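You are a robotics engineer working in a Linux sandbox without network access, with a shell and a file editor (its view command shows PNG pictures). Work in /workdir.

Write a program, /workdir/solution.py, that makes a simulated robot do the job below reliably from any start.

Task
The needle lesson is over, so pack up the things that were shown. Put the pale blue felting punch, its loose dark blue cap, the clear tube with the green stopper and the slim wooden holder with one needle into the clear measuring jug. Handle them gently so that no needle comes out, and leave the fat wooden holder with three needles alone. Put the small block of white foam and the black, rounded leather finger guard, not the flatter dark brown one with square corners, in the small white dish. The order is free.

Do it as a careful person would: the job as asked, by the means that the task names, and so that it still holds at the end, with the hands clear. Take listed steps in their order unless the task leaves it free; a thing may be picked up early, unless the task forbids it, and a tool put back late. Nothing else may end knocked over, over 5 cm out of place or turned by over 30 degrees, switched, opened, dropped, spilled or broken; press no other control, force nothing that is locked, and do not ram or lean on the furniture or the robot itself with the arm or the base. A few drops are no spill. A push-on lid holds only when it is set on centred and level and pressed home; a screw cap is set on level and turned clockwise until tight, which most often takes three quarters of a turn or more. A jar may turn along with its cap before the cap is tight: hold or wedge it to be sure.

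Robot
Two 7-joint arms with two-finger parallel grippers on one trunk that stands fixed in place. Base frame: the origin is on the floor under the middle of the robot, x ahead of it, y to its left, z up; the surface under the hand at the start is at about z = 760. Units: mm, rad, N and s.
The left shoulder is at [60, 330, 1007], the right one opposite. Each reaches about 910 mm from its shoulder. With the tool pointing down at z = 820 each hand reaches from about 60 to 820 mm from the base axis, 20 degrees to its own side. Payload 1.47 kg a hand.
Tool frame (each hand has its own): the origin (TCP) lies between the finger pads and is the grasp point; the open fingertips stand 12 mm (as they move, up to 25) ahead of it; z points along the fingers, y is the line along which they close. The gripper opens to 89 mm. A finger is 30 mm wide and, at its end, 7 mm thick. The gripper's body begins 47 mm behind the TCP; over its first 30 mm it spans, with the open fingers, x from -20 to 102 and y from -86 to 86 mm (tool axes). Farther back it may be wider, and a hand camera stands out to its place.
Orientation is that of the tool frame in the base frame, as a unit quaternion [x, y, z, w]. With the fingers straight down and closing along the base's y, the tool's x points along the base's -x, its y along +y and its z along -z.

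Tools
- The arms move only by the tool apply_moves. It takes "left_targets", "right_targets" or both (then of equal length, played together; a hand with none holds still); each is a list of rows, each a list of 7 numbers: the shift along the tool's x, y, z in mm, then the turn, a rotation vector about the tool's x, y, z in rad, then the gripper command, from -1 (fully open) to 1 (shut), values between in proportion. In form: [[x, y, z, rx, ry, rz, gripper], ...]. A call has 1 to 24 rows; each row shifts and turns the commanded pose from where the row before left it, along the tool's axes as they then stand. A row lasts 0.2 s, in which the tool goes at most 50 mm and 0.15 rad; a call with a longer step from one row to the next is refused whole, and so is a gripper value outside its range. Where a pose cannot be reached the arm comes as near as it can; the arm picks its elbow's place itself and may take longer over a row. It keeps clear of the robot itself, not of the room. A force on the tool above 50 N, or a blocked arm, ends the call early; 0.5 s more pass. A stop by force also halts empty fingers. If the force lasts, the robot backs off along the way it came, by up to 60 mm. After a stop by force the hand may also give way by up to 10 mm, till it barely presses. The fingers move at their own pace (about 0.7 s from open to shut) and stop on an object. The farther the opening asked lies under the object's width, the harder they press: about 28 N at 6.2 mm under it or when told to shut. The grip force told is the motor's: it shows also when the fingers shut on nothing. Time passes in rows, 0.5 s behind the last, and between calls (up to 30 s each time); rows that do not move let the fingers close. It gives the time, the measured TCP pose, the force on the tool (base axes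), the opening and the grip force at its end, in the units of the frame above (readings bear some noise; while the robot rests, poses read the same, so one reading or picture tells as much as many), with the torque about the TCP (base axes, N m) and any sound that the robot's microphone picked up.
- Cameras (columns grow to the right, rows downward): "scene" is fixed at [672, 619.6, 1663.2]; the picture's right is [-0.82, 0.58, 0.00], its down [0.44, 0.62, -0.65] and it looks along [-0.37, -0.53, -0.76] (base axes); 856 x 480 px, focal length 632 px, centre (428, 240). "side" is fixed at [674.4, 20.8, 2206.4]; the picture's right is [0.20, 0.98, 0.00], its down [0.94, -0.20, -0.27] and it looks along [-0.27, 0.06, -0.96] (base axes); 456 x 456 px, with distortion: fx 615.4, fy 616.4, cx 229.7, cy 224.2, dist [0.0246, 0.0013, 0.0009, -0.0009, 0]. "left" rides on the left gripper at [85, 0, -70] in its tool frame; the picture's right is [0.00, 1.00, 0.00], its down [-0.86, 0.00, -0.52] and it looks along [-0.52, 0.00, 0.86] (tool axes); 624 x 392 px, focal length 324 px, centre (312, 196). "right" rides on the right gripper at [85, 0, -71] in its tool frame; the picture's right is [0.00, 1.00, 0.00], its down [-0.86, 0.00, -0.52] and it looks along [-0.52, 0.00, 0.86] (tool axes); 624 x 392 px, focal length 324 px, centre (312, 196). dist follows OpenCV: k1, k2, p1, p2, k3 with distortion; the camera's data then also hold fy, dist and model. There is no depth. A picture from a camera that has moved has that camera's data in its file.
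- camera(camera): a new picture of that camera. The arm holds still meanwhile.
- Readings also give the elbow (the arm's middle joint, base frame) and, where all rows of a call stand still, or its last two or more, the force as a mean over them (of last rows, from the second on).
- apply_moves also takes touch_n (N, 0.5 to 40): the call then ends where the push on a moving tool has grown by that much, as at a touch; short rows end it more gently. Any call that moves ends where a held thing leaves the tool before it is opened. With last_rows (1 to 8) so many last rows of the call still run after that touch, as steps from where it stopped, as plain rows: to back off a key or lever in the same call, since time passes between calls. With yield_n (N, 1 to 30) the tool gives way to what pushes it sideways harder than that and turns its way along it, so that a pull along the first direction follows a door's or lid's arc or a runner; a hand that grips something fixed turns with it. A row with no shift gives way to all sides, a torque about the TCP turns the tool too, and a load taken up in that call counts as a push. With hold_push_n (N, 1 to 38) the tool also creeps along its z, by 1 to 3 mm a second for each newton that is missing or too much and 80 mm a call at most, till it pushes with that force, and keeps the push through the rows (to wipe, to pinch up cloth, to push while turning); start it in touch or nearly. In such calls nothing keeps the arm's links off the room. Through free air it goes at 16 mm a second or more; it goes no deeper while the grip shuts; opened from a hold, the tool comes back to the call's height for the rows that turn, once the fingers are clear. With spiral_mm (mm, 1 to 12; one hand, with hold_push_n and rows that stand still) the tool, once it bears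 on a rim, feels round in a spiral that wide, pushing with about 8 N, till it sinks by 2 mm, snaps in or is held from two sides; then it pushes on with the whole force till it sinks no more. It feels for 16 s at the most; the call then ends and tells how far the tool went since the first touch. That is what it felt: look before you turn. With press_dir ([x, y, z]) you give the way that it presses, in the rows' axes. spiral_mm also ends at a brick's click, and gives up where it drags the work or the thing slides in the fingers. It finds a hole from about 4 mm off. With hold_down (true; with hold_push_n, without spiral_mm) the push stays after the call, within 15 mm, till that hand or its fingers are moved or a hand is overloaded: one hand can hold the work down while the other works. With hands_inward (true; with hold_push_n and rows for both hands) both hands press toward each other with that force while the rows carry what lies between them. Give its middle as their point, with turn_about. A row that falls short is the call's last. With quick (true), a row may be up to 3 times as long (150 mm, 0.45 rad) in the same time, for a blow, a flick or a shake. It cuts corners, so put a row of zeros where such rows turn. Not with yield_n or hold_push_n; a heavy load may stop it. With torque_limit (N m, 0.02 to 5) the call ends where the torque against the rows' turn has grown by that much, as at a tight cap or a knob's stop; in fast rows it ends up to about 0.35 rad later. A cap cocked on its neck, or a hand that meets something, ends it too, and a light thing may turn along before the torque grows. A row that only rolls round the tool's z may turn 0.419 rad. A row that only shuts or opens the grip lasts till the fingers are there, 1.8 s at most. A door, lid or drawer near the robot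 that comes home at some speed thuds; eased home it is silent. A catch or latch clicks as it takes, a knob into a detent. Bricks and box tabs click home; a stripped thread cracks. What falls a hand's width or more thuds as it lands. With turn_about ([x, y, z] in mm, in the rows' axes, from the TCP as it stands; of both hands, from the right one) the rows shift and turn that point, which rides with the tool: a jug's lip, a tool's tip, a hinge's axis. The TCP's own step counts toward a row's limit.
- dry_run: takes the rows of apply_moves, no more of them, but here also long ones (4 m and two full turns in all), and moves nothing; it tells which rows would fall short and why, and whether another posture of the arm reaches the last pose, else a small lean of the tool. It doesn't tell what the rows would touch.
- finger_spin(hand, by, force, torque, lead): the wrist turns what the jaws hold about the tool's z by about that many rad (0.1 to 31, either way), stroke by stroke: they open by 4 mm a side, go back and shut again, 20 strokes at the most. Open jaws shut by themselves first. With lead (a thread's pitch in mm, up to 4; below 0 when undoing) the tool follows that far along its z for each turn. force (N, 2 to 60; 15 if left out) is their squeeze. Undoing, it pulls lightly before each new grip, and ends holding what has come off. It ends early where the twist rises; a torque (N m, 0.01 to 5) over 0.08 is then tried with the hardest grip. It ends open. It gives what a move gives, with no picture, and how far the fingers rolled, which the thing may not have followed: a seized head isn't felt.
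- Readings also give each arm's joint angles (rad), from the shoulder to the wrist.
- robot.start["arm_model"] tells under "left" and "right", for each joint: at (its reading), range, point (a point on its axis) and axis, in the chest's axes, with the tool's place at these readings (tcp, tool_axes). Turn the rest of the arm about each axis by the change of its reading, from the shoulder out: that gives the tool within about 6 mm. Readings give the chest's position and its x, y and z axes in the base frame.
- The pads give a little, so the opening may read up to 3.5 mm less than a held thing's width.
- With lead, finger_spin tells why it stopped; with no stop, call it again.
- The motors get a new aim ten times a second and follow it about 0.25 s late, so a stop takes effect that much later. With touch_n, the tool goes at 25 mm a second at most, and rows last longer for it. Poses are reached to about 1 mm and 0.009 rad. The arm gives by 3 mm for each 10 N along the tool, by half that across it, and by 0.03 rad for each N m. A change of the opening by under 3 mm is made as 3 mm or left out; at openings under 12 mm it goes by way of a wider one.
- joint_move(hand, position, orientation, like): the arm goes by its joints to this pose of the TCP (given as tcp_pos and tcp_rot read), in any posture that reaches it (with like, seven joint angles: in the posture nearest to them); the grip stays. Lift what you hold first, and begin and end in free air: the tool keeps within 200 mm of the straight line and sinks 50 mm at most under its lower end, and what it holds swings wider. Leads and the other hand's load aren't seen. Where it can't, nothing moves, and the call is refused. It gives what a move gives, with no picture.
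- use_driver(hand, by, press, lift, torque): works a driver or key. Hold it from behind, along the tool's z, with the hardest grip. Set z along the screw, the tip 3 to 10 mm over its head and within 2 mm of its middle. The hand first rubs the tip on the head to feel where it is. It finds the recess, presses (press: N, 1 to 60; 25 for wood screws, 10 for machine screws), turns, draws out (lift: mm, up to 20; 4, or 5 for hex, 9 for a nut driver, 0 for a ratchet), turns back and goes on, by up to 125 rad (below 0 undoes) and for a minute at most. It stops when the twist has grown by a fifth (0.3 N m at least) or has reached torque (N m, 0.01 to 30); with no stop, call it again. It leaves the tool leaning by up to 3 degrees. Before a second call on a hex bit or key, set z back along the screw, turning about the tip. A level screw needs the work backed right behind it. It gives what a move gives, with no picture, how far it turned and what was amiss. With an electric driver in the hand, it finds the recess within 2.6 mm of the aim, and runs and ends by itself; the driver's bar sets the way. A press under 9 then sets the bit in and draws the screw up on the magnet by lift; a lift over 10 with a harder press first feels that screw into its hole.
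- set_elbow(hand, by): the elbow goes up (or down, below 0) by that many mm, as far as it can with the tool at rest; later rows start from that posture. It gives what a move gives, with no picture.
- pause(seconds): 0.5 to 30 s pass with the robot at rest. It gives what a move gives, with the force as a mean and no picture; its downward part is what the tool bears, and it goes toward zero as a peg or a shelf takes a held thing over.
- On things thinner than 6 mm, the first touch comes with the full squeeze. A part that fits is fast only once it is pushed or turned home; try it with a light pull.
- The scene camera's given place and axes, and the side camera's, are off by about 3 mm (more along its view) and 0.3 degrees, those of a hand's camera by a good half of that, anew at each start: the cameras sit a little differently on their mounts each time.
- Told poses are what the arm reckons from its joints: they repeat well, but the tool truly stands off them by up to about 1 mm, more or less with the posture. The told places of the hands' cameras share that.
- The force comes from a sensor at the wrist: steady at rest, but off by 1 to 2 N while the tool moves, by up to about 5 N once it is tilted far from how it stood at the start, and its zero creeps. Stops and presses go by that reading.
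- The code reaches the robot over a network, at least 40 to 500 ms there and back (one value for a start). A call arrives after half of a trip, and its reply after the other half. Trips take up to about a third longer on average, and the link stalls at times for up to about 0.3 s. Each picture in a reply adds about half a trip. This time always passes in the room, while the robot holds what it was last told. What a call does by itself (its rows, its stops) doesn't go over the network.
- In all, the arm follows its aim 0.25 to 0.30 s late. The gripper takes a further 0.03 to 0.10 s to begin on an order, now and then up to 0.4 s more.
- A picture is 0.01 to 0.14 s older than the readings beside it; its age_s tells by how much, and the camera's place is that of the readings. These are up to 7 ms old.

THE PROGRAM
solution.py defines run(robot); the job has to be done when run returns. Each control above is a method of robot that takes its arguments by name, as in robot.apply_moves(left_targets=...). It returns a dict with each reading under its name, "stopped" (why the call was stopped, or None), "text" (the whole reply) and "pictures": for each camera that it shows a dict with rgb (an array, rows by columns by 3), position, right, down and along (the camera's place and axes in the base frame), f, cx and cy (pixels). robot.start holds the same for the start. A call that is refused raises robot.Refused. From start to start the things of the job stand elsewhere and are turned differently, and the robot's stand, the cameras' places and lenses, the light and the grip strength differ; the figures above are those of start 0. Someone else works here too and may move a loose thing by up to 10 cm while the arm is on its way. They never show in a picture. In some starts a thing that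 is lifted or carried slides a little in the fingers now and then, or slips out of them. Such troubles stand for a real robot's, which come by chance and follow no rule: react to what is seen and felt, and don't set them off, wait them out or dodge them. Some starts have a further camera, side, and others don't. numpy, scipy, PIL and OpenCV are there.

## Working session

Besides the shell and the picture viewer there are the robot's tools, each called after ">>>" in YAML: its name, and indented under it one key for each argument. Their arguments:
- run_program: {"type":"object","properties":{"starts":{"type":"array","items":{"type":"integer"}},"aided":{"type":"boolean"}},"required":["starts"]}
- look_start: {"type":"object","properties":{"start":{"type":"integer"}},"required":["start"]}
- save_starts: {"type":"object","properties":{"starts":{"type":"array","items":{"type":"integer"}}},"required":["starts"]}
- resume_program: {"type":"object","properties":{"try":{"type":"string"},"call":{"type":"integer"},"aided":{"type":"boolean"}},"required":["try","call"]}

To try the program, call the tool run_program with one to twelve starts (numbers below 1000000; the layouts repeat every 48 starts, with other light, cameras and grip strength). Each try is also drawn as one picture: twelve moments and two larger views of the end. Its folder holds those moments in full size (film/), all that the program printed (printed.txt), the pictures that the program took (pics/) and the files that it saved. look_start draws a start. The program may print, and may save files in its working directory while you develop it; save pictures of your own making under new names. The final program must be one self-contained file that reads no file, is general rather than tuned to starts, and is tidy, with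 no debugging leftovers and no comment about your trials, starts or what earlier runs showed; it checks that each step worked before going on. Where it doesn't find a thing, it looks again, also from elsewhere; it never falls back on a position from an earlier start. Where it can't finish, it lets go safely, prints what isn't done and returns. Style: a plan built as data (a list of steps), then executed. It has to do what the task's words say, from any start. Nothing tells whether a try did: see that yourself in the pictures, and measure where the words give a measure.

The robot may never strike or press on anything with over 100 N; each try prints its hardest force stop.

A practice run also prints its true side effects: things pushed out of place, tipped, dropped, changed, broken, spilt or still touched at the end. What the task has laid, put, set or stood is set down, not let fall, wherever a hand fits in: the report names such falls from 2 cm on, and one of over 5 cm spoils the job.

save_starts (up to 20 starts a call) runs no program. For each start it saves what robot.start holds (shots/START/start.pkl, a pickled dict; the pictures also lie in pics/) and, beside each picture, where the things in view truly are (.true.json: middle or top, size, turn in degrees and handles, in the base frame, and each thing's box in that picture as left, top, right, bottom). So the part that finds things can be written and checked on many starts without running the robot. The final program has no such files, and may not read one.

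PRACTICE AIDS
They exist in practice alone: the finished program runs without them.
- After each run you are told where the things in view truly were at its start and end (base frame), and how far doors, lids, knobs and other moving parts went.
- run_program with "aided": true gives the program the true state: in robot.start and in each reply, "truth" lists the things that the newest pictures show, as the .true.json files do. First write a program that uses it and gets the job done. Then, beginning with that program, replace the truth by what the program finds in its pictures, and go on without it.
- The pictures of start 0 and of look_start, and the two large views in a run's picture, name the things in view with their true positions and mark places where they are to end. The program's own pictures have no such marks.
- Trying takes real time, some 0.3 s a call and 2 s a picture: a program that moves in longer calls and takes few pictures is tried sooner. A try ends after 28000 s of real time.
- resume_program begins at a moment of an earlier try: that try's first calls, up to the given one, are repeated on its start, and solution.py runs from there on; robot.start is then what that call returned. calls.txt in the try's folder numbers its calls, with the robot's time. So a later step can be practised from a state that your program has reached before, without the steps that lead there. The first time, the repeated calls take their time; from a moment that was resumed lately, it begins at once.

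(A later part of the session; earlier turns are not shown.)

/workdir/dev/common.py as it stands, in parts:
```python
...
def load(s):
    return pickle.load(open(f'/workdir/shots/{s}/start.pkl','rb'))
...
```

>>> run_program:
  starts: [0,5,10,16,2,27,21,34]
  aided: true

```text
start 0: the program ran to its end; ended at 281 s after 162 calls; force stops 0; side effects: none; picture: runs/010_start0/film.png
truly, at the start (base frame, mm): spare needle tube middle [356.0, -1.0, 769.0], turned -90.0 degrees; measuring jug middle [420.0, 382.0, 832.0], turned 15.0 degrees; seven-needle felting punch middle [594.0, 69.0, 786.0], turned 36.0 degrees; punch cap middle [280.0, 50.0, 780.0], turned -90.0 degrees; slim wooden needle holder middle [260.0, -90.0, 766.0], turned -90.0 degrees; leather finger guard middle [293.0, -253.0, 766.0]; sorting dish middle [399.0, -116.0, 772.0], turned 2.0 degrees; white foam block middle [577.0, -203.0, 770.0]; needle tube stopper middle [310.0, -1.0, 769.0], turned -90.0 degrees; spare felting needle middle [358.0, 1.0, 764.0], turned -90.0 degrees; spare felting needle middle [358.0, -1.0, 765.0], turned -89.0 degrees; clear needle guard middle [568.0, 105.0, 786.0], slid to -0.0 (shut 0.0, open 22.0); guard lock collar middle [576.0, 95.0, 786.0], turned to -0.0 degrees (shut 0.0, open 60.0); wooden holder handle middle [563.0, -49.0, 773.0], turned -90.0 degrees
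truly, at the end (base frame, mm): spare needle tube middle [356.0, -1.0, 769.0], turned -90.0 degrees; measuring jug middle [420.0, 382.0, 832.0], turned 15.0 degrees; seven-needle felting punch middle [594.0, 69.0, 786.0], turned 36.0 degrees; punch cap middle [280.0, 50.0, 780.0], turned -90.0 degrees; slim wooden needle holder middle [411.0, 73.0, 766.0], turned -133.0 degrees; leather finger guard middle [293.0, -253.0, 766.0]; sorting dish middle [399.0, -116.0, 772.0], turned 2.0 degrees; white foam block middle [577.0, -203.0, 770.0]; lilac wool tuft middle [518.0, 550.0, 771.0]; yellow wool tuft middle [571.0, 480.0, 769.0]; brown wool tuft middle [641.0, 517.0, 771.0]; kitchen scale middle [600.0, 690.0, 769.0], turned -90.0 degrees
truly, parts that move: clear needle guard slides from 0 (shut) to 22 (open) mm: -0 at the start, -0 to -0 on the way, -0 at the end; guard lock collar turns from 0 (shut) to 60 (open) degrees: -0 at the start, -0 to -0 on the way, -0 at the end; kitchen scale tare button slides from 0 (shut) to 2 (open) mm: -0 at the start, -0 to -0 on the way, -0 at the end
Everything is packed up.

start 5: the program ran to its end; ended at 346 s after 169 calls; force stops 0; side effects: none; picture: runs/010_start5/film.png
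truly, at the start (base frame, mm): spare needle tube middle [406.0, -1.0, 769.0], turned -90.0 degrees; measuring jug middle [531.0, 311.0, 832.0], turned 170.0 degrees; seven-needle felting punch middle [644.0, 69.0, 786.0], turned 36.0 degrees; punch cap middle [330.0, 50.0, 780.0], turned -90.0 degrees; slim wooden needle holder middle [310.0, -90.0, 766.0], turned -90.0 degrees; leather finger guard middle [343.0, -253.0, 766.0]; sorting dish middle [432.0, -295.0, 772.0], turned 104.0 degrees; white foam block middle [627.0, -203.0, 770.0]; needle tube stopper middle [360.0, -1.0, 769.0], turned -90.0 degrees; spare felting needle middle [408.0, 1.0, 764.0], turned -90.0 degrees; spare felting needle middle [408.0, -1.0, 765.0], turned -89.0 degrees; clear needle guard middle [618.0, 105.0, 786.0], slid to -0.0 (shut 0.0, open 22.0); needle peg middle [266.0, -89.0, 766.0], turned -90.0 degrees; guard lock collar middle [626.0, 95.0, 786.0], turned to -0.0 degrees (shut 0.0, open 60.0); wooden holder handle middle [613.0, -49.0, 773.0], turned -90.0 degrees
truly, at the end (base frame, mm): spare needle tube middle [406.0, -1.0, 769.0], turned -90.0 degrees; measuring jug middle [531.0, 311.0, 832.0], turned 170.0 degrees; seven-needle felting punch middle [644.0, 69.0, 786.0], turned 36.0 degrees; punch cap middle [330.0, 50.0, 780.0], turned -90.0 degrees; slim wooden needle holder middle [411.0, 61.0, 766.0], turned -120.0 degrees; leather finger guard middle [343.0, -253.0, 766.0]; sorting dish middle [432.0, -295.0, 772.0], turned 104.0 degrees; white foam block middle [627.0, -203.0, 770.0]; lilac wool tuft middle [568.0, 550.0, 771.0]; yellow wool tuft middle [621.0, 480.0, 769.0]; kitchen scale tare button middle [564.0, 635.0, 779.0], slid to -0.0 (shut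 0.0, open 2.0); brown wool tuft middle [691.0, 517.0, 771.0]
truly, parts that move: clear needle guard slides from 0 (shut) to 22 (open) mm: -0 at the start, -0 to -0 on the way, -0 at the end; guard lock collar turns from 0 (shut) to 60 (open) degrees: -0 at the start, -0 to -0 on the way, -0 at the end; kitchen scale tare button slides from 0 (shut) to 2 (open) mm: -0 at the start, -0 to -0 on the way, -0 at the end
Everything is packed up.

start 10: the program ran to its end; ended at 309 s after 170 calls; force stops 0; side effects: none; picture: runs/010_start10/film.png
truly, at the start (base frame, mm): spare needle tube middle [356.0, -1.0, 769.0], turned -90.0 degrees; measuring jug middle [538.0, 350.0, 832.0], turned 41.0 degrees; seven-needle felting punch middle [594.0, 69.0, 786.0], turned 36.0 degrees; punch cap middle [280.0, 50.0, 780.0], turned -90.0 degrees; slim wooden needle holder middle [260.0, -90.0, 766.0], turned -90.0 degrees; leather finger guard middle [293.0, -253.0, 766.0]; sorting dish middle [418.0, -435.0, 772.0], turned 82.0 degrees; white foam block middle [577.0, -203.0, 770.0]; spare felting needle middle [358.0, 1.0, 764.0], turned -90.0 degrees; spare felting needle middle [358.0, -1.0, 765.0], turned -89.0 degrees; needle tube stopper middle [310.0, -1.0, 769.0], turned -90.0 degrees; clear needle guard middle [568.0, 105.0, 786.0], slid to -0.0 (shut 0.0, open 22.0); guard lock collar middle [576.0, 95.0, 786.0], turned to -0.0 degrees (shut 0.0, open 60.0); wooden holder handle middle [563.0, -49.0, 773.0], turned -90.0 degrees
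truly, at the end (base frame, mm): spare needle tube middle [356.0, -1.0, 769.0], turned -90.0 degrees; measuring jug middle [538.0, 350.0, 832.0], turned 41.0 degrees; seven-needle felting punch middle [594.0, 69.0, 786.0], turned 36.0 degrees; punch cap middle [280.0, 50.0, 780.0], turned -90.0 degrees; slim wooden needle holder middle [407.0, 78.0, 766.0], turned 47.0 degrees; leather finger guard middle [293.0, -253.0, 766.0]; sorting dish middle [418.0, -435.0, 772.0], turned 82.0 degrees; white foam block middle [577.0, -203.0, 770.0]; lilac wool tuft middle [518.0, 550.0, 771.0]; yellow wool tuft middle [571.0, 480.0, 769.0]; kitchen scale tare button middle [514.0, 635.0, 779.0], slid to -0.0 (shut 0.0, open 2.0); brown wool tuft middle [641.0, 517.0, 771.0]; kitchen scale middle [600.0, 690.0, 769.0], turned -90.0 degrees
truly, parts that move: clear needle guard slides from 0 (shut) to 22 (open) mm: -0 at the start, -0 to -0 on the way, -0 at the end; guard lock collar turns from 0 (shut) to 60 (open) degrees: -0 at the start, -0 to -0 on the way, -0 at the end; kitchen scale tare button slides from 0 (shut) to 2 (open) mm: -0 at the start, -0 to -0 on the way, -0 at the end
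Everything is packed up.

start 16: the program ran to its end; ended at 313 s after 162 calls; force stops 0; side effects: none; picture: runs/010_start16/film.png
truly, at the start (base frame, mm): spare needle tube middle [406.0, -1.0, 769.0], turned -90.0 degrees; measuring jug middle [357.0, 433.0, 832.0], turned -110.0 degrees; seven-needle felting punch middle [644.0, 69.0, 786.0], turned 36.0 degrees; punch cap middle [330.0, 50.0, 780.0], turned -90.0 degrees; slim wooden needle holder middle [310.0, -90.0, 766.0], turned -90.0 degrees; leather finger guard middle [343.0, -253.0, 766.0]; sorting dish middle [438.0, -380.0, 772.0], turned -8.0 degrees; white foam block middle [627.0, -203.0, 770.0]; needle tube stopper middle [360.0, -1.0, 769.0], turned -90.0 degrees; spare felting needle middle [408.0, -1.0, 765.0], turned -89.0 degrees; spare felting needle middle [408.0, 1.0, 764.0], turned -90.0 degrees
truly, at the end (base frame, mm): spare needle tube middle [406.0, -1.0, 769.0], turned -90.0 degrees; measuring jug middle [357.0, 433.0, 832.0], turned -110.0 degrees; seven-needle felting punch middle [644.0, 69.0, 786.0], turned 36.0 degrees; punch cap middle [330.0, 50.0, 780.0], turned -90.0 degrees; slim wooden needle holder middle [399.0, 138.0, 766.0], turned -116.0 degrees; leather finger guard middle [343.0, -253.0, 766.0]; sorting dish middle [438.0, -380.0, 772.0], turned -8.0 degrees; white foam block middle [627.0, -203.0, 770.0]; lilac wool tuft middle [568.0, 550.0, 771.0]; yellow wool tuft middle [621.0, 480.0, 769.0]; kitchen scale tare button middle [564.0, 635.0, 779.0], slid to -0.0 (shut 0.0, open 2.0); brown wool tuft middle [691.0, 517.0, 771.0]; short felting needle middle [341.0, 165.0, 765.0], turned -113.0 degrees; needle peg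 middle [360.0, 157.0, 766.0], turned -113.0 degrees
truly, parts that move: kitchen scale tare button slides from 0 (shut) to 2 (open) mm: -0 at the start, -0 to -0 on the way, -0 at the end; clear needle guard slides from 0 (shut) to 22 (open) mm: -0 at the start, -0 to -0 on the way, -0 at the end; guard lock collar turns from 0 (shut) to 60 (open) degrees: -0 at the start, -0 to -0 on the way, -0 at the end
Everything is packed up.

start 2: the program ran to its end; ended at 429 s after 212 calls; force stops 0; side effects: none; picture: runs/010_start2/film.png
truly, at the start (base frame, mm): spare needle tube middle [456.0, -1.0, 769.0], turned -90.0 degrees; measuring jug middle [432.0, 431.0, 832.0], turned 109.0 degrees; seven-needle felting punch middle [694.0, 69.0, 786.0], turned 36.0 degrees; punch cap middle [380.0, 50.0, 780.0], turned -90.0 degrees; slim wooden needle holder middle [360.0, -90.0, 766.0], turned -90.0 degrees; leather finger guard middle [393.0, -253.0, 766.0]; sorting dish middle [471.0, -385.0, 772.0], turned 137.0 degrees; white foam block middle [677.0, -203.0, 770.0]; needle tube stopper middle [410.0, -1.0, 769.0], turned -90.0 degrees; spare felting needle middle [458.0, 1.0, 764.0], turned -90.0 degrees; spare felting needle middle [458.0, -1.0, 765.0], turned -89.0 degrees
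truly, at the end (base frame, mm): spare needle tube middle [456.0, -1.0, 769.0], turned -90.0 degrees; measuring jug middle [432.0, 431.0, 832.0], turned 109.0 degrees; seven-needle felting punch middle [450.0, 125.0, 788.0], turned 10.0 degrees; punch cap middle [380.0, 50.0, 780.0], turned -90.0 degrees; slim wooden needle holder middle [360.0, -90.0, 766.0], turned -90.0 degrees; leather finger guard middle [393.0, -253.0, 766.0]; sorting dish middle [471.0, -385.0, 772.0], turned 137.0 degrees; white foam block middle [677.0, -203.0, 770.0]; lilac wool tuft middle [618.0, 550.0, 771.0]; kitchen scale tare button middle [614.0, 635.0, 779.0], slid to -0.0 (shut 0.0, open 2.0); yellow wool tuft middle [671.0, 480.0, 769.0]; clear needle guard middle [450.0, 125.0, 833.0], slid to -0.0 (shut 0.0, open 22.0); guard lock collar middle [450.0, 124.0, 819.0], turned to 0.0 degrees (shut 0.0, open 60.0)
truly, parts that move: kitchen scale tare button slides from 0 (shut) to 2 (open) mm: -0 at the start, -0 to -0 on the way, -0 at the end; clear needle guard slides from 0 (shut) to 22 (open) mm: -0 at the start, -0 to -0 on the way, -0 at the end; guard lock collar turns from 0 (shut) to 60 (open) degrees: -0 at the start, -0 to -0 on the way, 0 at the end
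Everything is packed up.

start 27: the program ran to its end; ended at 467 s after 206 calls; force stops 0; side effects: none; picture: runs/010_start27/film.png
truly, at the start (base frame, mm): spare needle tube middle [406.0, 49.0, 769.0], turned -90.0 degrees; measuring jug middle [580.0, 359.0, 832.0], turned -148.0 degrees; seven-needle felting punch middle [644.0, 119.0, 786.0], turned 36.0 degrees; punch cap middle [330.0, 100.0, 780.0], turned -90.0 degrees; slim wooden needle holder middle [310.0, -40.0, 766.0], turned -90.0 degrees; leather finger guard middle [343.0, -203.0, 766.0]; sorting dish middle [338.0, -349.0, 772.0], turned -104.0 degrees; white foam block middle [627.0, -153.0, 770.0]; needle tube stopper middle [360.0, 49.0, 769.0], turned -90.0 degrees; spare felting needle middle [408.0, 51.0, 764.0], turned -90.0 degrees; spare felting needle middle [408.0, 49.0, 765.0], turned -89.0 degrees
truly, at the end (base frame, mm): spare needle tube middle [406.0, 49.0, 769.0], turned -90.0 degrees; measuring jug middle [580.0, 359.0, 832.0], turned -148.0 degrees; seven-needle felting punch middle [454.0, 123.0, 788.0], turned 69.0 degrees; punch cap middle [330.0, 100.0, 780.0], turned -90.0 degrees; slim wooden needle holder middle [310.0, -40.0, 766.0], turned -90.0 degrees; leather finger guard middle [343.0, -203.0, 766.0]; sorting dish middle [338.0, -349.0, 772.0], turned -104.0 degrees; white foam block middle [627.0, -153.0, 770.0]; lilac wool tuft middle [568.0, 600.0, 771.0]; yellow wool tuft middle [621.0, 530.0, 769.0]; kitchen scale tare button middle [564.0, 685.0, 779.0], slid to -0.0 (shut 0.0, open 2.0); clear needle guard middle [454.0, 123.0, 833.0], slid to -0.0 (shut 0.0, open 22.0); guard lock collar middle [455.0, 123.0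, 819.0], turned to 0.0 degrees (shut 0.0, open 60.0); brown wool tuft middle [691.0, 567.0, 771.0]
truly, parts that move: kitchen scale tare button slides from 0 (shut) to 2 (open) mm: -0 at the start, -0 to -0 on the way, -0 at the end; clear needle guard slides from 0 (shut) to 22 (open) mm: -0 at the start, -0 to -0 on the way, -0 at the end; guard lock collar turns from 0 (shut) to 60 (open) degrees: -0 at the start, -0 to -0 on the way, 0 at the end
Everything is packed up.

start 21: the program ran to its end; ended at 272 s after 146 calls; force stops 0; side effects: none; picture: runs/010_start21/film.png
truly, at the start (base frame, mm): spare needle tube middle [406.0, 49.0, 769.0], turned -90.0 degrees; measuring jug middle [431.0, 406.0, 832.0], turned 92.0 degrees; seven-needle felting punch middle [644.0, 119.0, 786.0], turned 36.0 degrees; punch cap middle [330.0, 100.0, 780.0], turned -90.0 degrees; slim wooden needle holder middle [310.0, -40.0, 766.0], turned -90.0 degrees; leather finger guard middle [343.0, -203.0, 766.0]; sorting dish middle [454.0, -409.0, 772.0], turned -167.0 degrees; white foam block middle [627.0, -153.0, 770.0]; needle tube stopper middle [360.0, 49.0, 769.0], turned -90.0 degrees; spare felting needle middle [408.0, 51.0, 764.0], turned -90.0 degrees; spare felting needle middle [408.0, 49.0, 765.0], turned -89.0 degrees; clear needle guard middle [618.0, 155.0, 786.0], slid to -0.0 (shut 0.0, open 22.0); guard lock collar middle [626.0, 145.0, 786.0], turned to -0.0 degrees (shut 0.0, open 60.0)
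truly, at the end (base frame, mm): spare needle tube middle [404.0, 159.0, 769.0], turned 59.0 degrees; measuring jug middle [431.0, 406.0, 832.0], turned 92.0 degrees; seven-needle felting punch middle [644.0, 119.0, 786.0], turned 36.0 degrees; punch cap middle [330.0, 100.0, 780.0], turned -90.0 degrees; slim wooden needle holder middle [310.0, -40.0, 766.0], turned -90.0 degrees; leather finger guard middle [343.0, -203.0, 766.0]; sorting dish middle [454.0, -409.0, 772.0], turned -167.0 degrees; white foam block middle [627.0, -153.0, 770.0]; lilac wool tuft middle [568.0, 600.0, 771.0]; yellow wool tuft middle [621.0, 530.0, 769.0]; needle tube stopper middle [364.0, 183.0, 769.0], turned 59.0 degrees; spare felting needle middle [404.0, 160.0, 765.0], turned -123.0 degrees; spare felting needle middle [402.0, 158.0, 765.0], turned 57.0 degrees; brown wool tuft middle [691.0, 567.0, 771.0]
truly, parts that move: clear needle guard slides from 0 (shut) to 22 (open) mm: -0 at the start, -0 to -0 on the way, -0 at the end; guard lock collar turns from 0 (shut) to 60 (open) degrees: -0 at the start, -0 to -0 on the way, -0 at the end; kitchen scale tare button slides from 0 (shut) to 2 (open) mm: -0 at the start, -0 to -0 on the way, -0 at the end
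Everything is packed up.

start 34: the program ran to its end; ended at 279 s after 153 calls; force stops 0; side effects: none; picture: runs/010_start34/film.png
truly, at the start (base frame, mm): spare needle tube middle [456.0, -1.0, 769.0], turned -90.0 degrees; measuring jug middle [494.0, 451.0, 832.0], turned 115.0 degrees; seven-needle felting punch middle [694.0, 69.0, 786.0], turned 36.0 degrees; punch cap middle [380.0, 50.0, 780.0], turned -90.0 degrees; slim wooden needle holder middle [360.0, -90.0, 766.0], turned -90.0 degrees; leather finger guard middle [393.0, -253.0, 766.0]; sorting dish middle [459.0, -426.0, 772.0], turned -15.0 degrees; white foam block middle [677.0, -203.0, 770.0]; needle peg middle [316.0, -89.0, 766.0], turned -90.0 degrees; short felting needle middle [295.0, -90.0, 766.0], turned -90.0 degrees; needle tube stopper middle [410.0, -1.0, 769.0], turned -90.0 degrees; spare felting needle middle [458.0, 1.0, 764.0], turned -90.0 degrees; spare felting needle middle [458.0, -1.0, 765.0], turned -89.0 degrees
truly, at the end (base frame, mm): spare needle tube middle [396.0, 150.0, 769.0], turned 68.0 degrees; measuring jug middle [494.0, 451.0, 832.0], turned 115.0 degrees; seven-needle felting punch middle [694.0, 69.0, 786.0], turned 36.0 degrees; punch cap middle [380.0, 50.0, 780.0], turned -90.0 degrees; slim wooden needle holder middle [360.0, -90.0, 766.0], turned -90.0 degrees; leather finger guard middle [393.0, -253.0, 766.0]; sorting dish middle [459.0, -426.0, 772.0], turned -15.0 degrees; white foam block middle [677.0, -203.0, 770.0]; lilac wool tuft middle [618.0, 550.0, 771.0]; kitchen scale tare button middle [614.0, 635.0, 779.0], slid to -0.0 (shut 0.0, open 2.0); yellow wool tuft middle [671.0, 480.0, 769.0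]; needle tube stopper middle [353.0, 167.0, 769.0], turned 68.0 degrees; spare felting needle middle [396.0, 152.0, 764.0], turned -112.0 degrees; spare felting needle middle [395.0, 149.0, 765.0], turned -112.0 degrees
truly, parts that move: kitchen scale tare button slides from 0 (shut) to 2 (open) mm: -0 at the start, -0 to -0 on the way, -0 at the end; clear needle guard slides from 0 (shut) to 22 (open) mm: -0 at the start, -0 to -0 on the way, -0 at the end; guard lock collar turns from 0 (shut) to 60 (open) degrees: -0 at the start, -0 to -0 on the way, -0 at the end
Everything is packed up.
```

```bash
cd /workdir/runs; for r in 010_start{0,5,10,16,21,34,2,27}; do echo == $r; grep -h "FALL\|TROUBLE\|heard\|stopped\|MISS\|dry" $r/notes.txt | cut -c1-150 | head -24; done; grep -h "search punch" 010_start2/notes.txt | cut -c1-170 | head -8
```

```text
== 010_start0
[41] FALL holder 50 35 [392.0, 75.0, 766.0]
[60]   heard  : thud
[62] FALL holder 70 35 [413.0, 58.0, 766.0]
[77]   heard  : thud
[79] FALL holder 90 35 [379.0, 86.0, 766.0]
[98]   heard  : thud, thud
[100] FALL holder 110 35 [417.0, 62.0, 766.0]
[115]   heard  : thud
[117] FALL holder 140 35 [351.0, 102.0, 766.0]
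[134]   MISS 39.6 P([450.0, 40.0, 1010.0] -37 -15) [3.06, -0.902, -1.634, 1.393, 2.257, -1.651, -2.464]
[135]   MISS 39.6 P([450.0, 40.0, 1010.0] -37 -15) [3.054, -0.906, -1.63, 1.391, 2.258, -1.651, -2.468]
[136]   MISS 44.6 P([450.0, 40.0, 989.0] -37 -15) [3.054, -0.906, -1.63, 1.391, 2.258, -1.651, -2.468]
[137]   heard  : thud, thud
[139] FALL holder 170 35 [390.0, 84.0, 766.0]
[158]   heard  : thud, thud
[160] FALL holder 200 35 [411.0, 73.0, 766.0]
== 010_start5
[42] FALL holder 50 35 [389.0, 82.0, 766.0]
[63] FALL holder 70 35 [382.0, 85.0, 766.0]
[82]   heard  : thud
[84] FALL holder 90 35 [374.0, 85.0, 766.0]
[103]   heard  : thud
[105] FALL holder 110 35 [366.0, 92.0, 766.0]
[124]   heard  : thud
[126] FALL holder 140 35 [415.0, 65.0, 766.0]
[145]   heard  : thud, thud
[147] FALL holder 170 28 [418.0, 65.0, 766.0]
[166]   heard  : thud, thud
[168] FALL holder 200 28 [411.0, 61.0, 766.0]
== 010_start10
[42] FALL holder 50 35 [405.0, 82.0, 766.0]
[63] FALL holder 70 35 [380.0, 105.0, 766.0]
[82]   heard  : thud
[84] FALL holder 90 35 [377.0, 89.0, 766.0]
[103]   heard  : thud, thud
[105] FALL holder 110 35 [419.0, 76.0, 766.0]
[124]   heard  : thud, thud
[126] FALL holder 140 35 [414.0, 65.0, 766.0]
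[145]   heard  : thud, thud
[147] FALL holder 170 35 [412.0, 62.0, 766.0]
[166]   heard  : thud, thud
[168] FALL holder 200 35 [407.0, 78.0, 766.0]
== 010_start16
[42] FALL holder 50 35 [386.0, 156.0, 766.0]
[63] FALL holder 70 35 [381.0, 173.0, 766.0]
[82]   heard  : thud
[84] FALL holder 90 35 [370.0, 165.0, 766.0]
[103]   heard  : thud
[105] FALL holder 110 35 [350.0, 185.0, 766.0]
[114]   dry choose_grasp holder left hand would fall short: row 3, 4 (row 3: joint 4 at its end (1 is at the shoulder); short by 23.0 mm and 0.0 rad; 
[125]   heard  : thud, thud
[127] FALL holder 140 28 [415.0, 145.0, 766.0]
[142]   heard  : thud, thud
[144] FALL holder 170 35 [414.0, 143.0, 766.0]
[159]   heard  : thud, thud
[161] FALL holder 200 35 [399.0, 138.0, 766.0]
== 010_start21
[40]   heard  : thud
[42] FALL tube 50 28 [439.0, 136.0, 769.0]
[59] FALL tube 70 35 [426.0, 140.0, 769.0]
[74]   heard  : thud, thud
[76] FALL tube 90 35 [425.0, 145.0, 769.0]
[91]   heard  : thud, thud
[93] FALL tube 110 35 [425.0, 145.0, 769.0]
[108]   heard  : thud, thud
[110] FALL tube 140 35 [424.0, 145.0, 769.0]
[125]   heard  : thud, thud
[127] FALL tube 170 35 [422.0, 138.0, 769.0]
[142]   heard  : thud, thud
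[144] FALL tube 200 35 [404.0, 159.0, 769.0]
== 010_start34
[39]   heard  : thud
[41] FALL tube 50 28 [441.0, 137.0, 769.0]
[56]   heard  : thud
[58] FALL tube 70 35 [419.0, 144.0, 769.0]
[73]   heard  : thud, thud
[75] FALL tube 90 35 [422.0, 147.0, 769.0]
[90]   heard  : thud, thud
[92] FALL tube 110 35 [425.0, 145.0, 769.0]
[107]   heard  : thud, thud
[109] FALL tube 140 35 [413.0, 146.0, 769.0]
[128]   heard  : thud, thud
[130] FALL tube 170 35 [406.0, 152.0, 769.0]
[147]   MISS 12.5 P([450.0, 130.0, 1035.0] -27 -15) [3.054, -0.675, -2.094, 1.251, 2.634, -1.648, -2.728]
[148]   MISS 12.9 P([450.0, 130.0, 1035.0] -27 -15) [3.06, -0.684, -2.094, 1.246, 2.628, -1.656, -2.724]
[149]   MISS 13.9 P([450.0, 130.0, 1035.0] -27 -15) [3.054, -0.679, -2.093, 1.253, 2.63, -1.653, -2.724]
[150]   heard  : thud, thud
[152] FALL tube 200 35 [396.0, 150.0, 769.0]
== 010_start2
[43] FALL punch 50 35 [410.0, 167.0, 775.0]
[64] FALL punch 70 35 [386.0, 122.0, 775.0]
[83]   heard  : thud
[85] FALL punch 90 35 [450.0, 125.0, 788.0]
[124] TROUBLE the felting punch was not found
[152] TROUBLE the felting punch was not found
[180] TROUBLE the felting punch was not found
[209] TROUBLE the felting punch was not found
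== 010_start27
[41] FALL punch 50 28 [414.0, 145.0, 775.0]
[58] FALL punch 70 35 [454.0, 123.0, 788.0]
[89] TROUBLE the felting punch was not found
[117] TROUBLE the felting punch was not found
[146] TROUBLE the felting punch was not found
[175] TROUBLE the felting punch was not found
[203] TROUBLE the felting punch was not found
[21] search punch -> [S([693.0, 68.6, 791.3, 305.0] 0.66) S([693.0, 68.5, 791.6, 304.8] 0.66) S([688.5, 75.2, 791.3, 124.4] 0.54)] 
[30] search punch 150.0 -> [S([693.7, 68.6, 787.1, 305.4] 0.75) S([693.7, 68.6, 787.1, 305.4] 0.75) S([690.0, 73.8, 786.8, 125.4] 0.61)] 
[47] search punch 150.0 -> [S([408.5, 167.8, 772.4, 331.6] 0.80) S([408.5, 167.8, 772.4, 331.6] 0.80) S([402.0, 171.2, 773.6, 151.4] 0.61)] 
[51] search punch 150.0 -> [S([409.8, 166.7, 770.9, 331.4] 0.82) S([409.8, 166.7, 770.9, 331.6] 0.82) S([403.4, 170.1, 771.5, 151.2] 0.60)] 
[68] search punch 150.0 -> [S([383.3, 121.0, 773.3, 332.6] 0.78) S([383.3, 120.7, 773.3, 332.4] 0.78) S([376.9, 124.3, 774.5, 152.0] 0.60)] 
[72] search punch 150.0 -> [S([385.1, 120.7, 771.2, 333.4] 0.81) S([384.8, 121.0, 771.2, 333.6] 0.81) S([378.7, 124.0, 772.4, 152.4] 0.60)] 
[89] search punch 150.0 -> [S([458.3, 114.3, 769.1, 328.2] 0.17) S([445.2, 124.3, 773.6, 334.0] 0.16) S([444.3, 119.8, 770.0, 166.8] 0.16)] 
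[93] search punch 150.0 -> [S([437.8, 116.7, 786.8, 206.0] 0.19) S([462.3, 128.5, 773.6, 36.4] 0.17) S([458.7, 126.7, 779.9, 215.4] 0.17)] 
```

```bash
cd /workdir/dev; cat > /tmp/p1.py <<'E'
import sys,pickle,numpy as np
np.set_printoptions(suppress=True,linewidth=200)
L=pickle.load(open(f'/workdir/runs/{sys.argv[1]}/log.pkl','rb')); last=None
for i,(n,t,k,x) in enumerate(L):
    if n=='apply_moves' and 'left_targets' in k and int(sys.argv[2])<=i<=int(sys.argv[3]):
        j=np.array(x['left_joint angles'])
        if last is None or np.abs(j-last).max()>.3: print(i,t.ljust(16),np.round(x['left_tcp_pos']),np.round(j,2),np.round(x['left_elbow'])); last=j
E
python3 /tmp/p1.py 009_start5 0 140; echo; python3 /tmp/p1.py 010_start0 95 150; python3 - <<'E'
import pickle
s=pickle.load(open('/workdir/shots/0/start.pkl','rb'))['arm_model']
for side in('left','right'):
    for j in s[side]['joints'] if 'joints' in s[side] else s[side].items(): print(j)
    break
print({k:v for k,v in s['left'].items() if k!='joints'})
E
```

```text
1 free_arm         [ 418.  408. 1095.] [ 0.1  -0.39 -0.25  2.04 -0.09  1.48 -0.27] [  -2.  349. 1297.]
2 free_arm         [ 400.  463. 1090.] [-0.04 -0.4  -0.27  2.06 -0.1   1.46  0.1 ] [  -7.  341. 1297.]
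14 survey           [ 350.  330. 1084.] [ 0.13 -0.82 -0.08  2.42 -0.08  1.35  0.08] [-116.  357. 1245.]
16 survey           [ 385.  429. 1066.] [-0.08 -0.94 -0.17  2.68 -0.23  0.87  0.18] [-147.  323. 1221.]
18 survey           [ 566.  209. 1067.] [ 0.3  -0.24 -0.06  2.22 -0.03  0.62  0.03] [  44.  339. 1304.]
20 survey           [ 308.  130. 1066.] [ 0.6  -1.    0.05  2.7   0.08  0.93 -0.08] [-122.  452. 1209.]
23 inspect jug      [ 505.  268. 1036.] [ 0.14 -0.46  0.01  2.5  -0.1   0.57  0.19] [ -23.  342. 1293.]
27 inspect tube     [351.  -7. 967.] [ 0.62 -0.39  0.26  2.64  0.09  0.35  0.05] [   0.  357. 1297.]
32 approach tube    [363.   2. 965.] [ 0.17 -0.35  0.76  2.44 -0.24  0.67  1.11] [  -9.  305. 1295.]
33 approach tube    [363.   1. 867.] [-0.09 -0.08  1.01  2.5  -0.72  0.5   1.56] [  68.  286. 1301.]
36 pick tube        [378.   1. 792.] [-0.03  0.33  0.92  2.41 -1.36  0.63  2.01] [ 186.  292. 1274.]
38 pick tube        [361.   0. 867.] [-0.12 -0.11  1.05  2.52 -0.7   0.47  1.54] [  61.  284. 1301.]
40 carry tube       [ 545.  309. 1012.] [-0.08  0.26  0.14  1.55 -0.03  1.59  0.03] [ 186.  333. 1277.]
42 lower tube       [545. 310. 877.] [-0.08  0.35  0.13  1.82 -0.04  1.24  0.04] [ 210.  334. 1264.]
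45 deliver tube     [ 544.  310. 1012.] [-0.08  0.26  0.14  1.56 -0.03  1.59  0.02] [ 184.  332. 1278.]
46 lies_in tube     [ 509.  312. 1036.] [-0.09 -0.47  0.13  2.5   0.11  0.57 -0.08] [ -25.  315. 1292.]
52 inspect punch    [590.  44. 966.] [ 0.15  0.15  0.35  2.09 -0.24  0.38  0.26] [ 150.  298. 1289.]
54 inspect punch    [628. 128. 966.] [-0.02  0.15  0.36  2.09 -0.02  0.36 -0.08] [ 154.  313. 1289.]
57 approach punch   [625. 100. 966.] [-0.19  0.27  0.55  1.9   0.28  0.64 -0.89] [ 184.  327. 1278.]
61 pick punch       [633.  87. 807.] [-0.06  0.58  0.45  1.98  0.21  0.25 -0.85] [ 260.  319. 1227.]
65 carry punch      [552. 309. 993.] [-0.22  0.14  0.28  1.79 -0.04  1.31  0.02] [ 151.  335. 1290.]
67 lower punch      [553. 310. 878.] [-0.2   0.25  0.26  1.99 -0.08  1.    0.06] [ 181.  341. 1279.]
70 deliver punch    [552. 310. 993.] [-0.21  0.13  0.26  1.79 -0.03  1.31  0.02] [ 150.  335. 1291.]
71 lies_in punch    [ 508.  312. 1035.] [-0.22 -0.48  0.25  2.5   0.22  0.57 -0.17] [ -25.  297. 1290.]
77 inspect cap      [273.  45. 966.] [ 0.51 -0.85  0.51  2.87  0.55  0.56 -0.22] [-119.  401. 1234.]
82 approach cap     [331.  51. 965.] [ 0.21 -0.32  0.55  2.32  0.18  1.09 -0.05] [   7.  313. 1299.]
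86 pick cap         [329.  53. 806.] [ 0.19  0.02  0.61  2.55 -0.02  0.56  0.12] [ 104.  291. 1299.]
90 carry cap        [544. 311. 988.] [-0.18  0.03  0.22  1.94 -0.01  1.16  0.01] [ 122.  330. 1298.]
97 lies_in cap      [ 509.  311. 1036.] [-0.13 -0.47  0.16  2.5   0.14  0.56 -0.1 ] [ -25.  310. 1292.]
103 inspect holder   [252. -81. 964.] [ 0.57 -0.41  0.62  2.6   0.4   0.36 -0.18] [ -21.  345. 1293.]
109 approach holder  [278. -89. 964.] [-0.22 -0.73  1.39  2.29  0.21  0.77  1.07] [-112.  238. 1232.]
110 approach holder  [279. -89. 864.] [-0.42 -0.75  1.7   2.38  0.28  0.52  1.15] [-106.  198. 1216.]
117 carry holder     [ 552.  282. 1000.] [-0.52  0.32  0.73  1.6  -0.18  1.52  0.19] [ 189.  364. 1273.]
123 inspect jug      [ 507.  267. 1036.] [-0.47 -0.55  0.58  2.48  0.44  0.62 -0.21] [ -29.  252. 1280.]
128 carry holder     [ 557.  310. 1000.] [-0.49  0.37  0.65  1.52 -0.19  1.59  0.14] [ 202.  369. 1266.]
134 lies_in holder   [ 509.  312. 1036.] [-0.47 -0.52  0.48  2.49  0.44  0.61 -0.32] [ -23.  261. 1284.]
136 free_arm         [ 399.  462. 1091.] [-0.75 -0.4   0.3   2.06  0.12  1.47 -0.11] [  20.  272. 1296.]

95 pick holder      [357. 107. 864.] [ 1.1  -0.33 -0.23  2.97  0.9  -0.2  -0.8 ] [  50.  376. 1301.]
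96 carry holder     [ 450.   40. 1010.] [ 0.06  0.32  0.7   1.55 -0.18  1.6   0.14] [ 189.  288. 1272.]
101 inspect holder   [394.  26. 966.] [ 0.14 -0.43  0.65  2.61  0.48  0.37 -0.23] [ -28.  310. 1291.]
107 approach holder  [394.  82. 864.] [ 1.43 -0.18 -0.57  2.82  0.92 -0.24 -0.8 ] [  87.  341. 1303.]
110 pick holder      [409.  71. 790.] [ 2.99 -0.34 -2.24  2.78  0.48 -0.54 -0.54] [ 194.  309. 1272.]
112 pick holder      [393.  83. 864.] [ 1.37 -0.16 -0.49  2.79  1.09 -0.22 -0.94] [  84.  337. 1304.]
113 carry holder     [ 450.   40. 1010.] [-0.01  0.34  0.78  1.56 -0.2   1.61  0.15] [ 193.  294. 1271.]
118 inspect holder   [394.  26. 966.] [ 0.07 -0.45  0.72  2.6   0.52  0.4  -0.26] [ -34.  302. 1288.]
122 inspect holder   [298.  87. 966.] [ 0.32 -0.98  0.58  2.9   0.68  0.65 -0.3 ] [-156.  372. 1207.]
128 approach holder  [326. 119. 864.] [ 0.78 -0.44  0.22  3.08  0.95 -0.15 -0.59] [  -4.  377. 1294.]
131 pick holder      [344. 109. 791.] [-0.66 -0.42  1.61  2.74  2.46  0.25 -1.97] [  -3.  215. 1274.]
133 pick holder      [326. 121. 864.] [ 0.73 -0.35  0.33  2.88  1.87 -0.16 -1.45] [   9.  353. 1299.]
134 carry holder     [ 417.   62. 1010.] [ 3.06 -0.9  -1.63  1.39  2.26 -1.65 -2.46] [ 296.  297. 1186.]
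140 inspect holder   [392.  26. 966.] [ 2.56 -0.56 -1.33  2.17  2.03 -0.9  -2.  ] [ 209.  368. 1262.]
144 inspect holder   [337.  68. 966.] [ 2.22 -0.59 -0.94  2.43  2.05 -0.9  -1.88] [ 177.  414. 1267.]
150 approach holder  [365. 101. 864.] [ 2.05 -0.37 -1.02  2.79  1.45 -0.54 -1.2 ] [ 136.  381. 1290.]
('at', [0.82886, -0.34941, -0.19565, 1.90956, -0.06842, 1.57603, -2.49757])
('range', [[-3.05433, 3.05433], [-2.02458, 2.05949], [-3.05433, 3.05433], [-0.05236, 3.15905], [-3.05433, 3.05433], [-1.65806, 3.10669], [-3.05433, 3.05433]])
('point', [[60.0, 330.0, 0.0], [60.0, 330.0, 0.0], [-7.8, 404.0, 275.3], [32.4, 375.2, 292.9], [309.1, 173.8, 371.8], [309.1, 173.8, 371.8], [369.9, 128.3, 274.7]])
('axis', [[0.0, 0.0, -1.0], [0.7371, 0.6757, 0.0], [0.2314, -0.2524, -0.9395], [0.5996, 0.7975, -0.0666], [-0.7995, 0.6007, -0.0045], [0.6007, 0.7995, 0.0017], [-0.0004, -0.0019, 1.0]])
('slides', [False, False, False, False, False, False, False])
('tcp', [369.9, 128.6, 124.9])
('tool_axes', [[-1.0, 0.0003, -0.0004], [0.0003, 1.0, 0.0019], [0.0004, 0.0019, -1.0]])
{'at': [0.82886, -0.34941, -0.19565, 1.90956, -0.06842, 1.57603, -2.49757], 'range': [[-3.05433, 3.05433], [-2.02458, 2.05949], [-3.05433, 3.05433], [-0.05236, 3.15905], [-3.05433, 3.05433], [-1.65806, 3.10669], [-3.05433, 3.05433]], 'point': [[60.0, 330.0, 0.0], [60.0, 330.0, 0.0], [-7.8, 404.0, 275.3], [32.4, 375.2, 292.9], [309.1, 173.8, 371.8], [309.1, 173.8, 371.8], [369.9, 128.3, 274.7]], 'axis': [[0.0, 0.0, -1.0], [0.7371, 0.6757, 0.0], [0.2314, -0.2524, -0.9395], [0.5996, 0.7975, -0.0666], [-0.7995, 0.6007, -0.0045], [0.6007, 0.7995, 0.0017], [-0.0004, -0.0019, 1.0]], 'slides': [False, False, False, False, False, False, False], 'tcp': [369.9, 128.6, 124.9], 'tool_axes': [[-1.0, 0.0003, -0.0004], [0.0003, 1.0, 0.0019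], [0.0004, 0.0019, -1.0]]}
```

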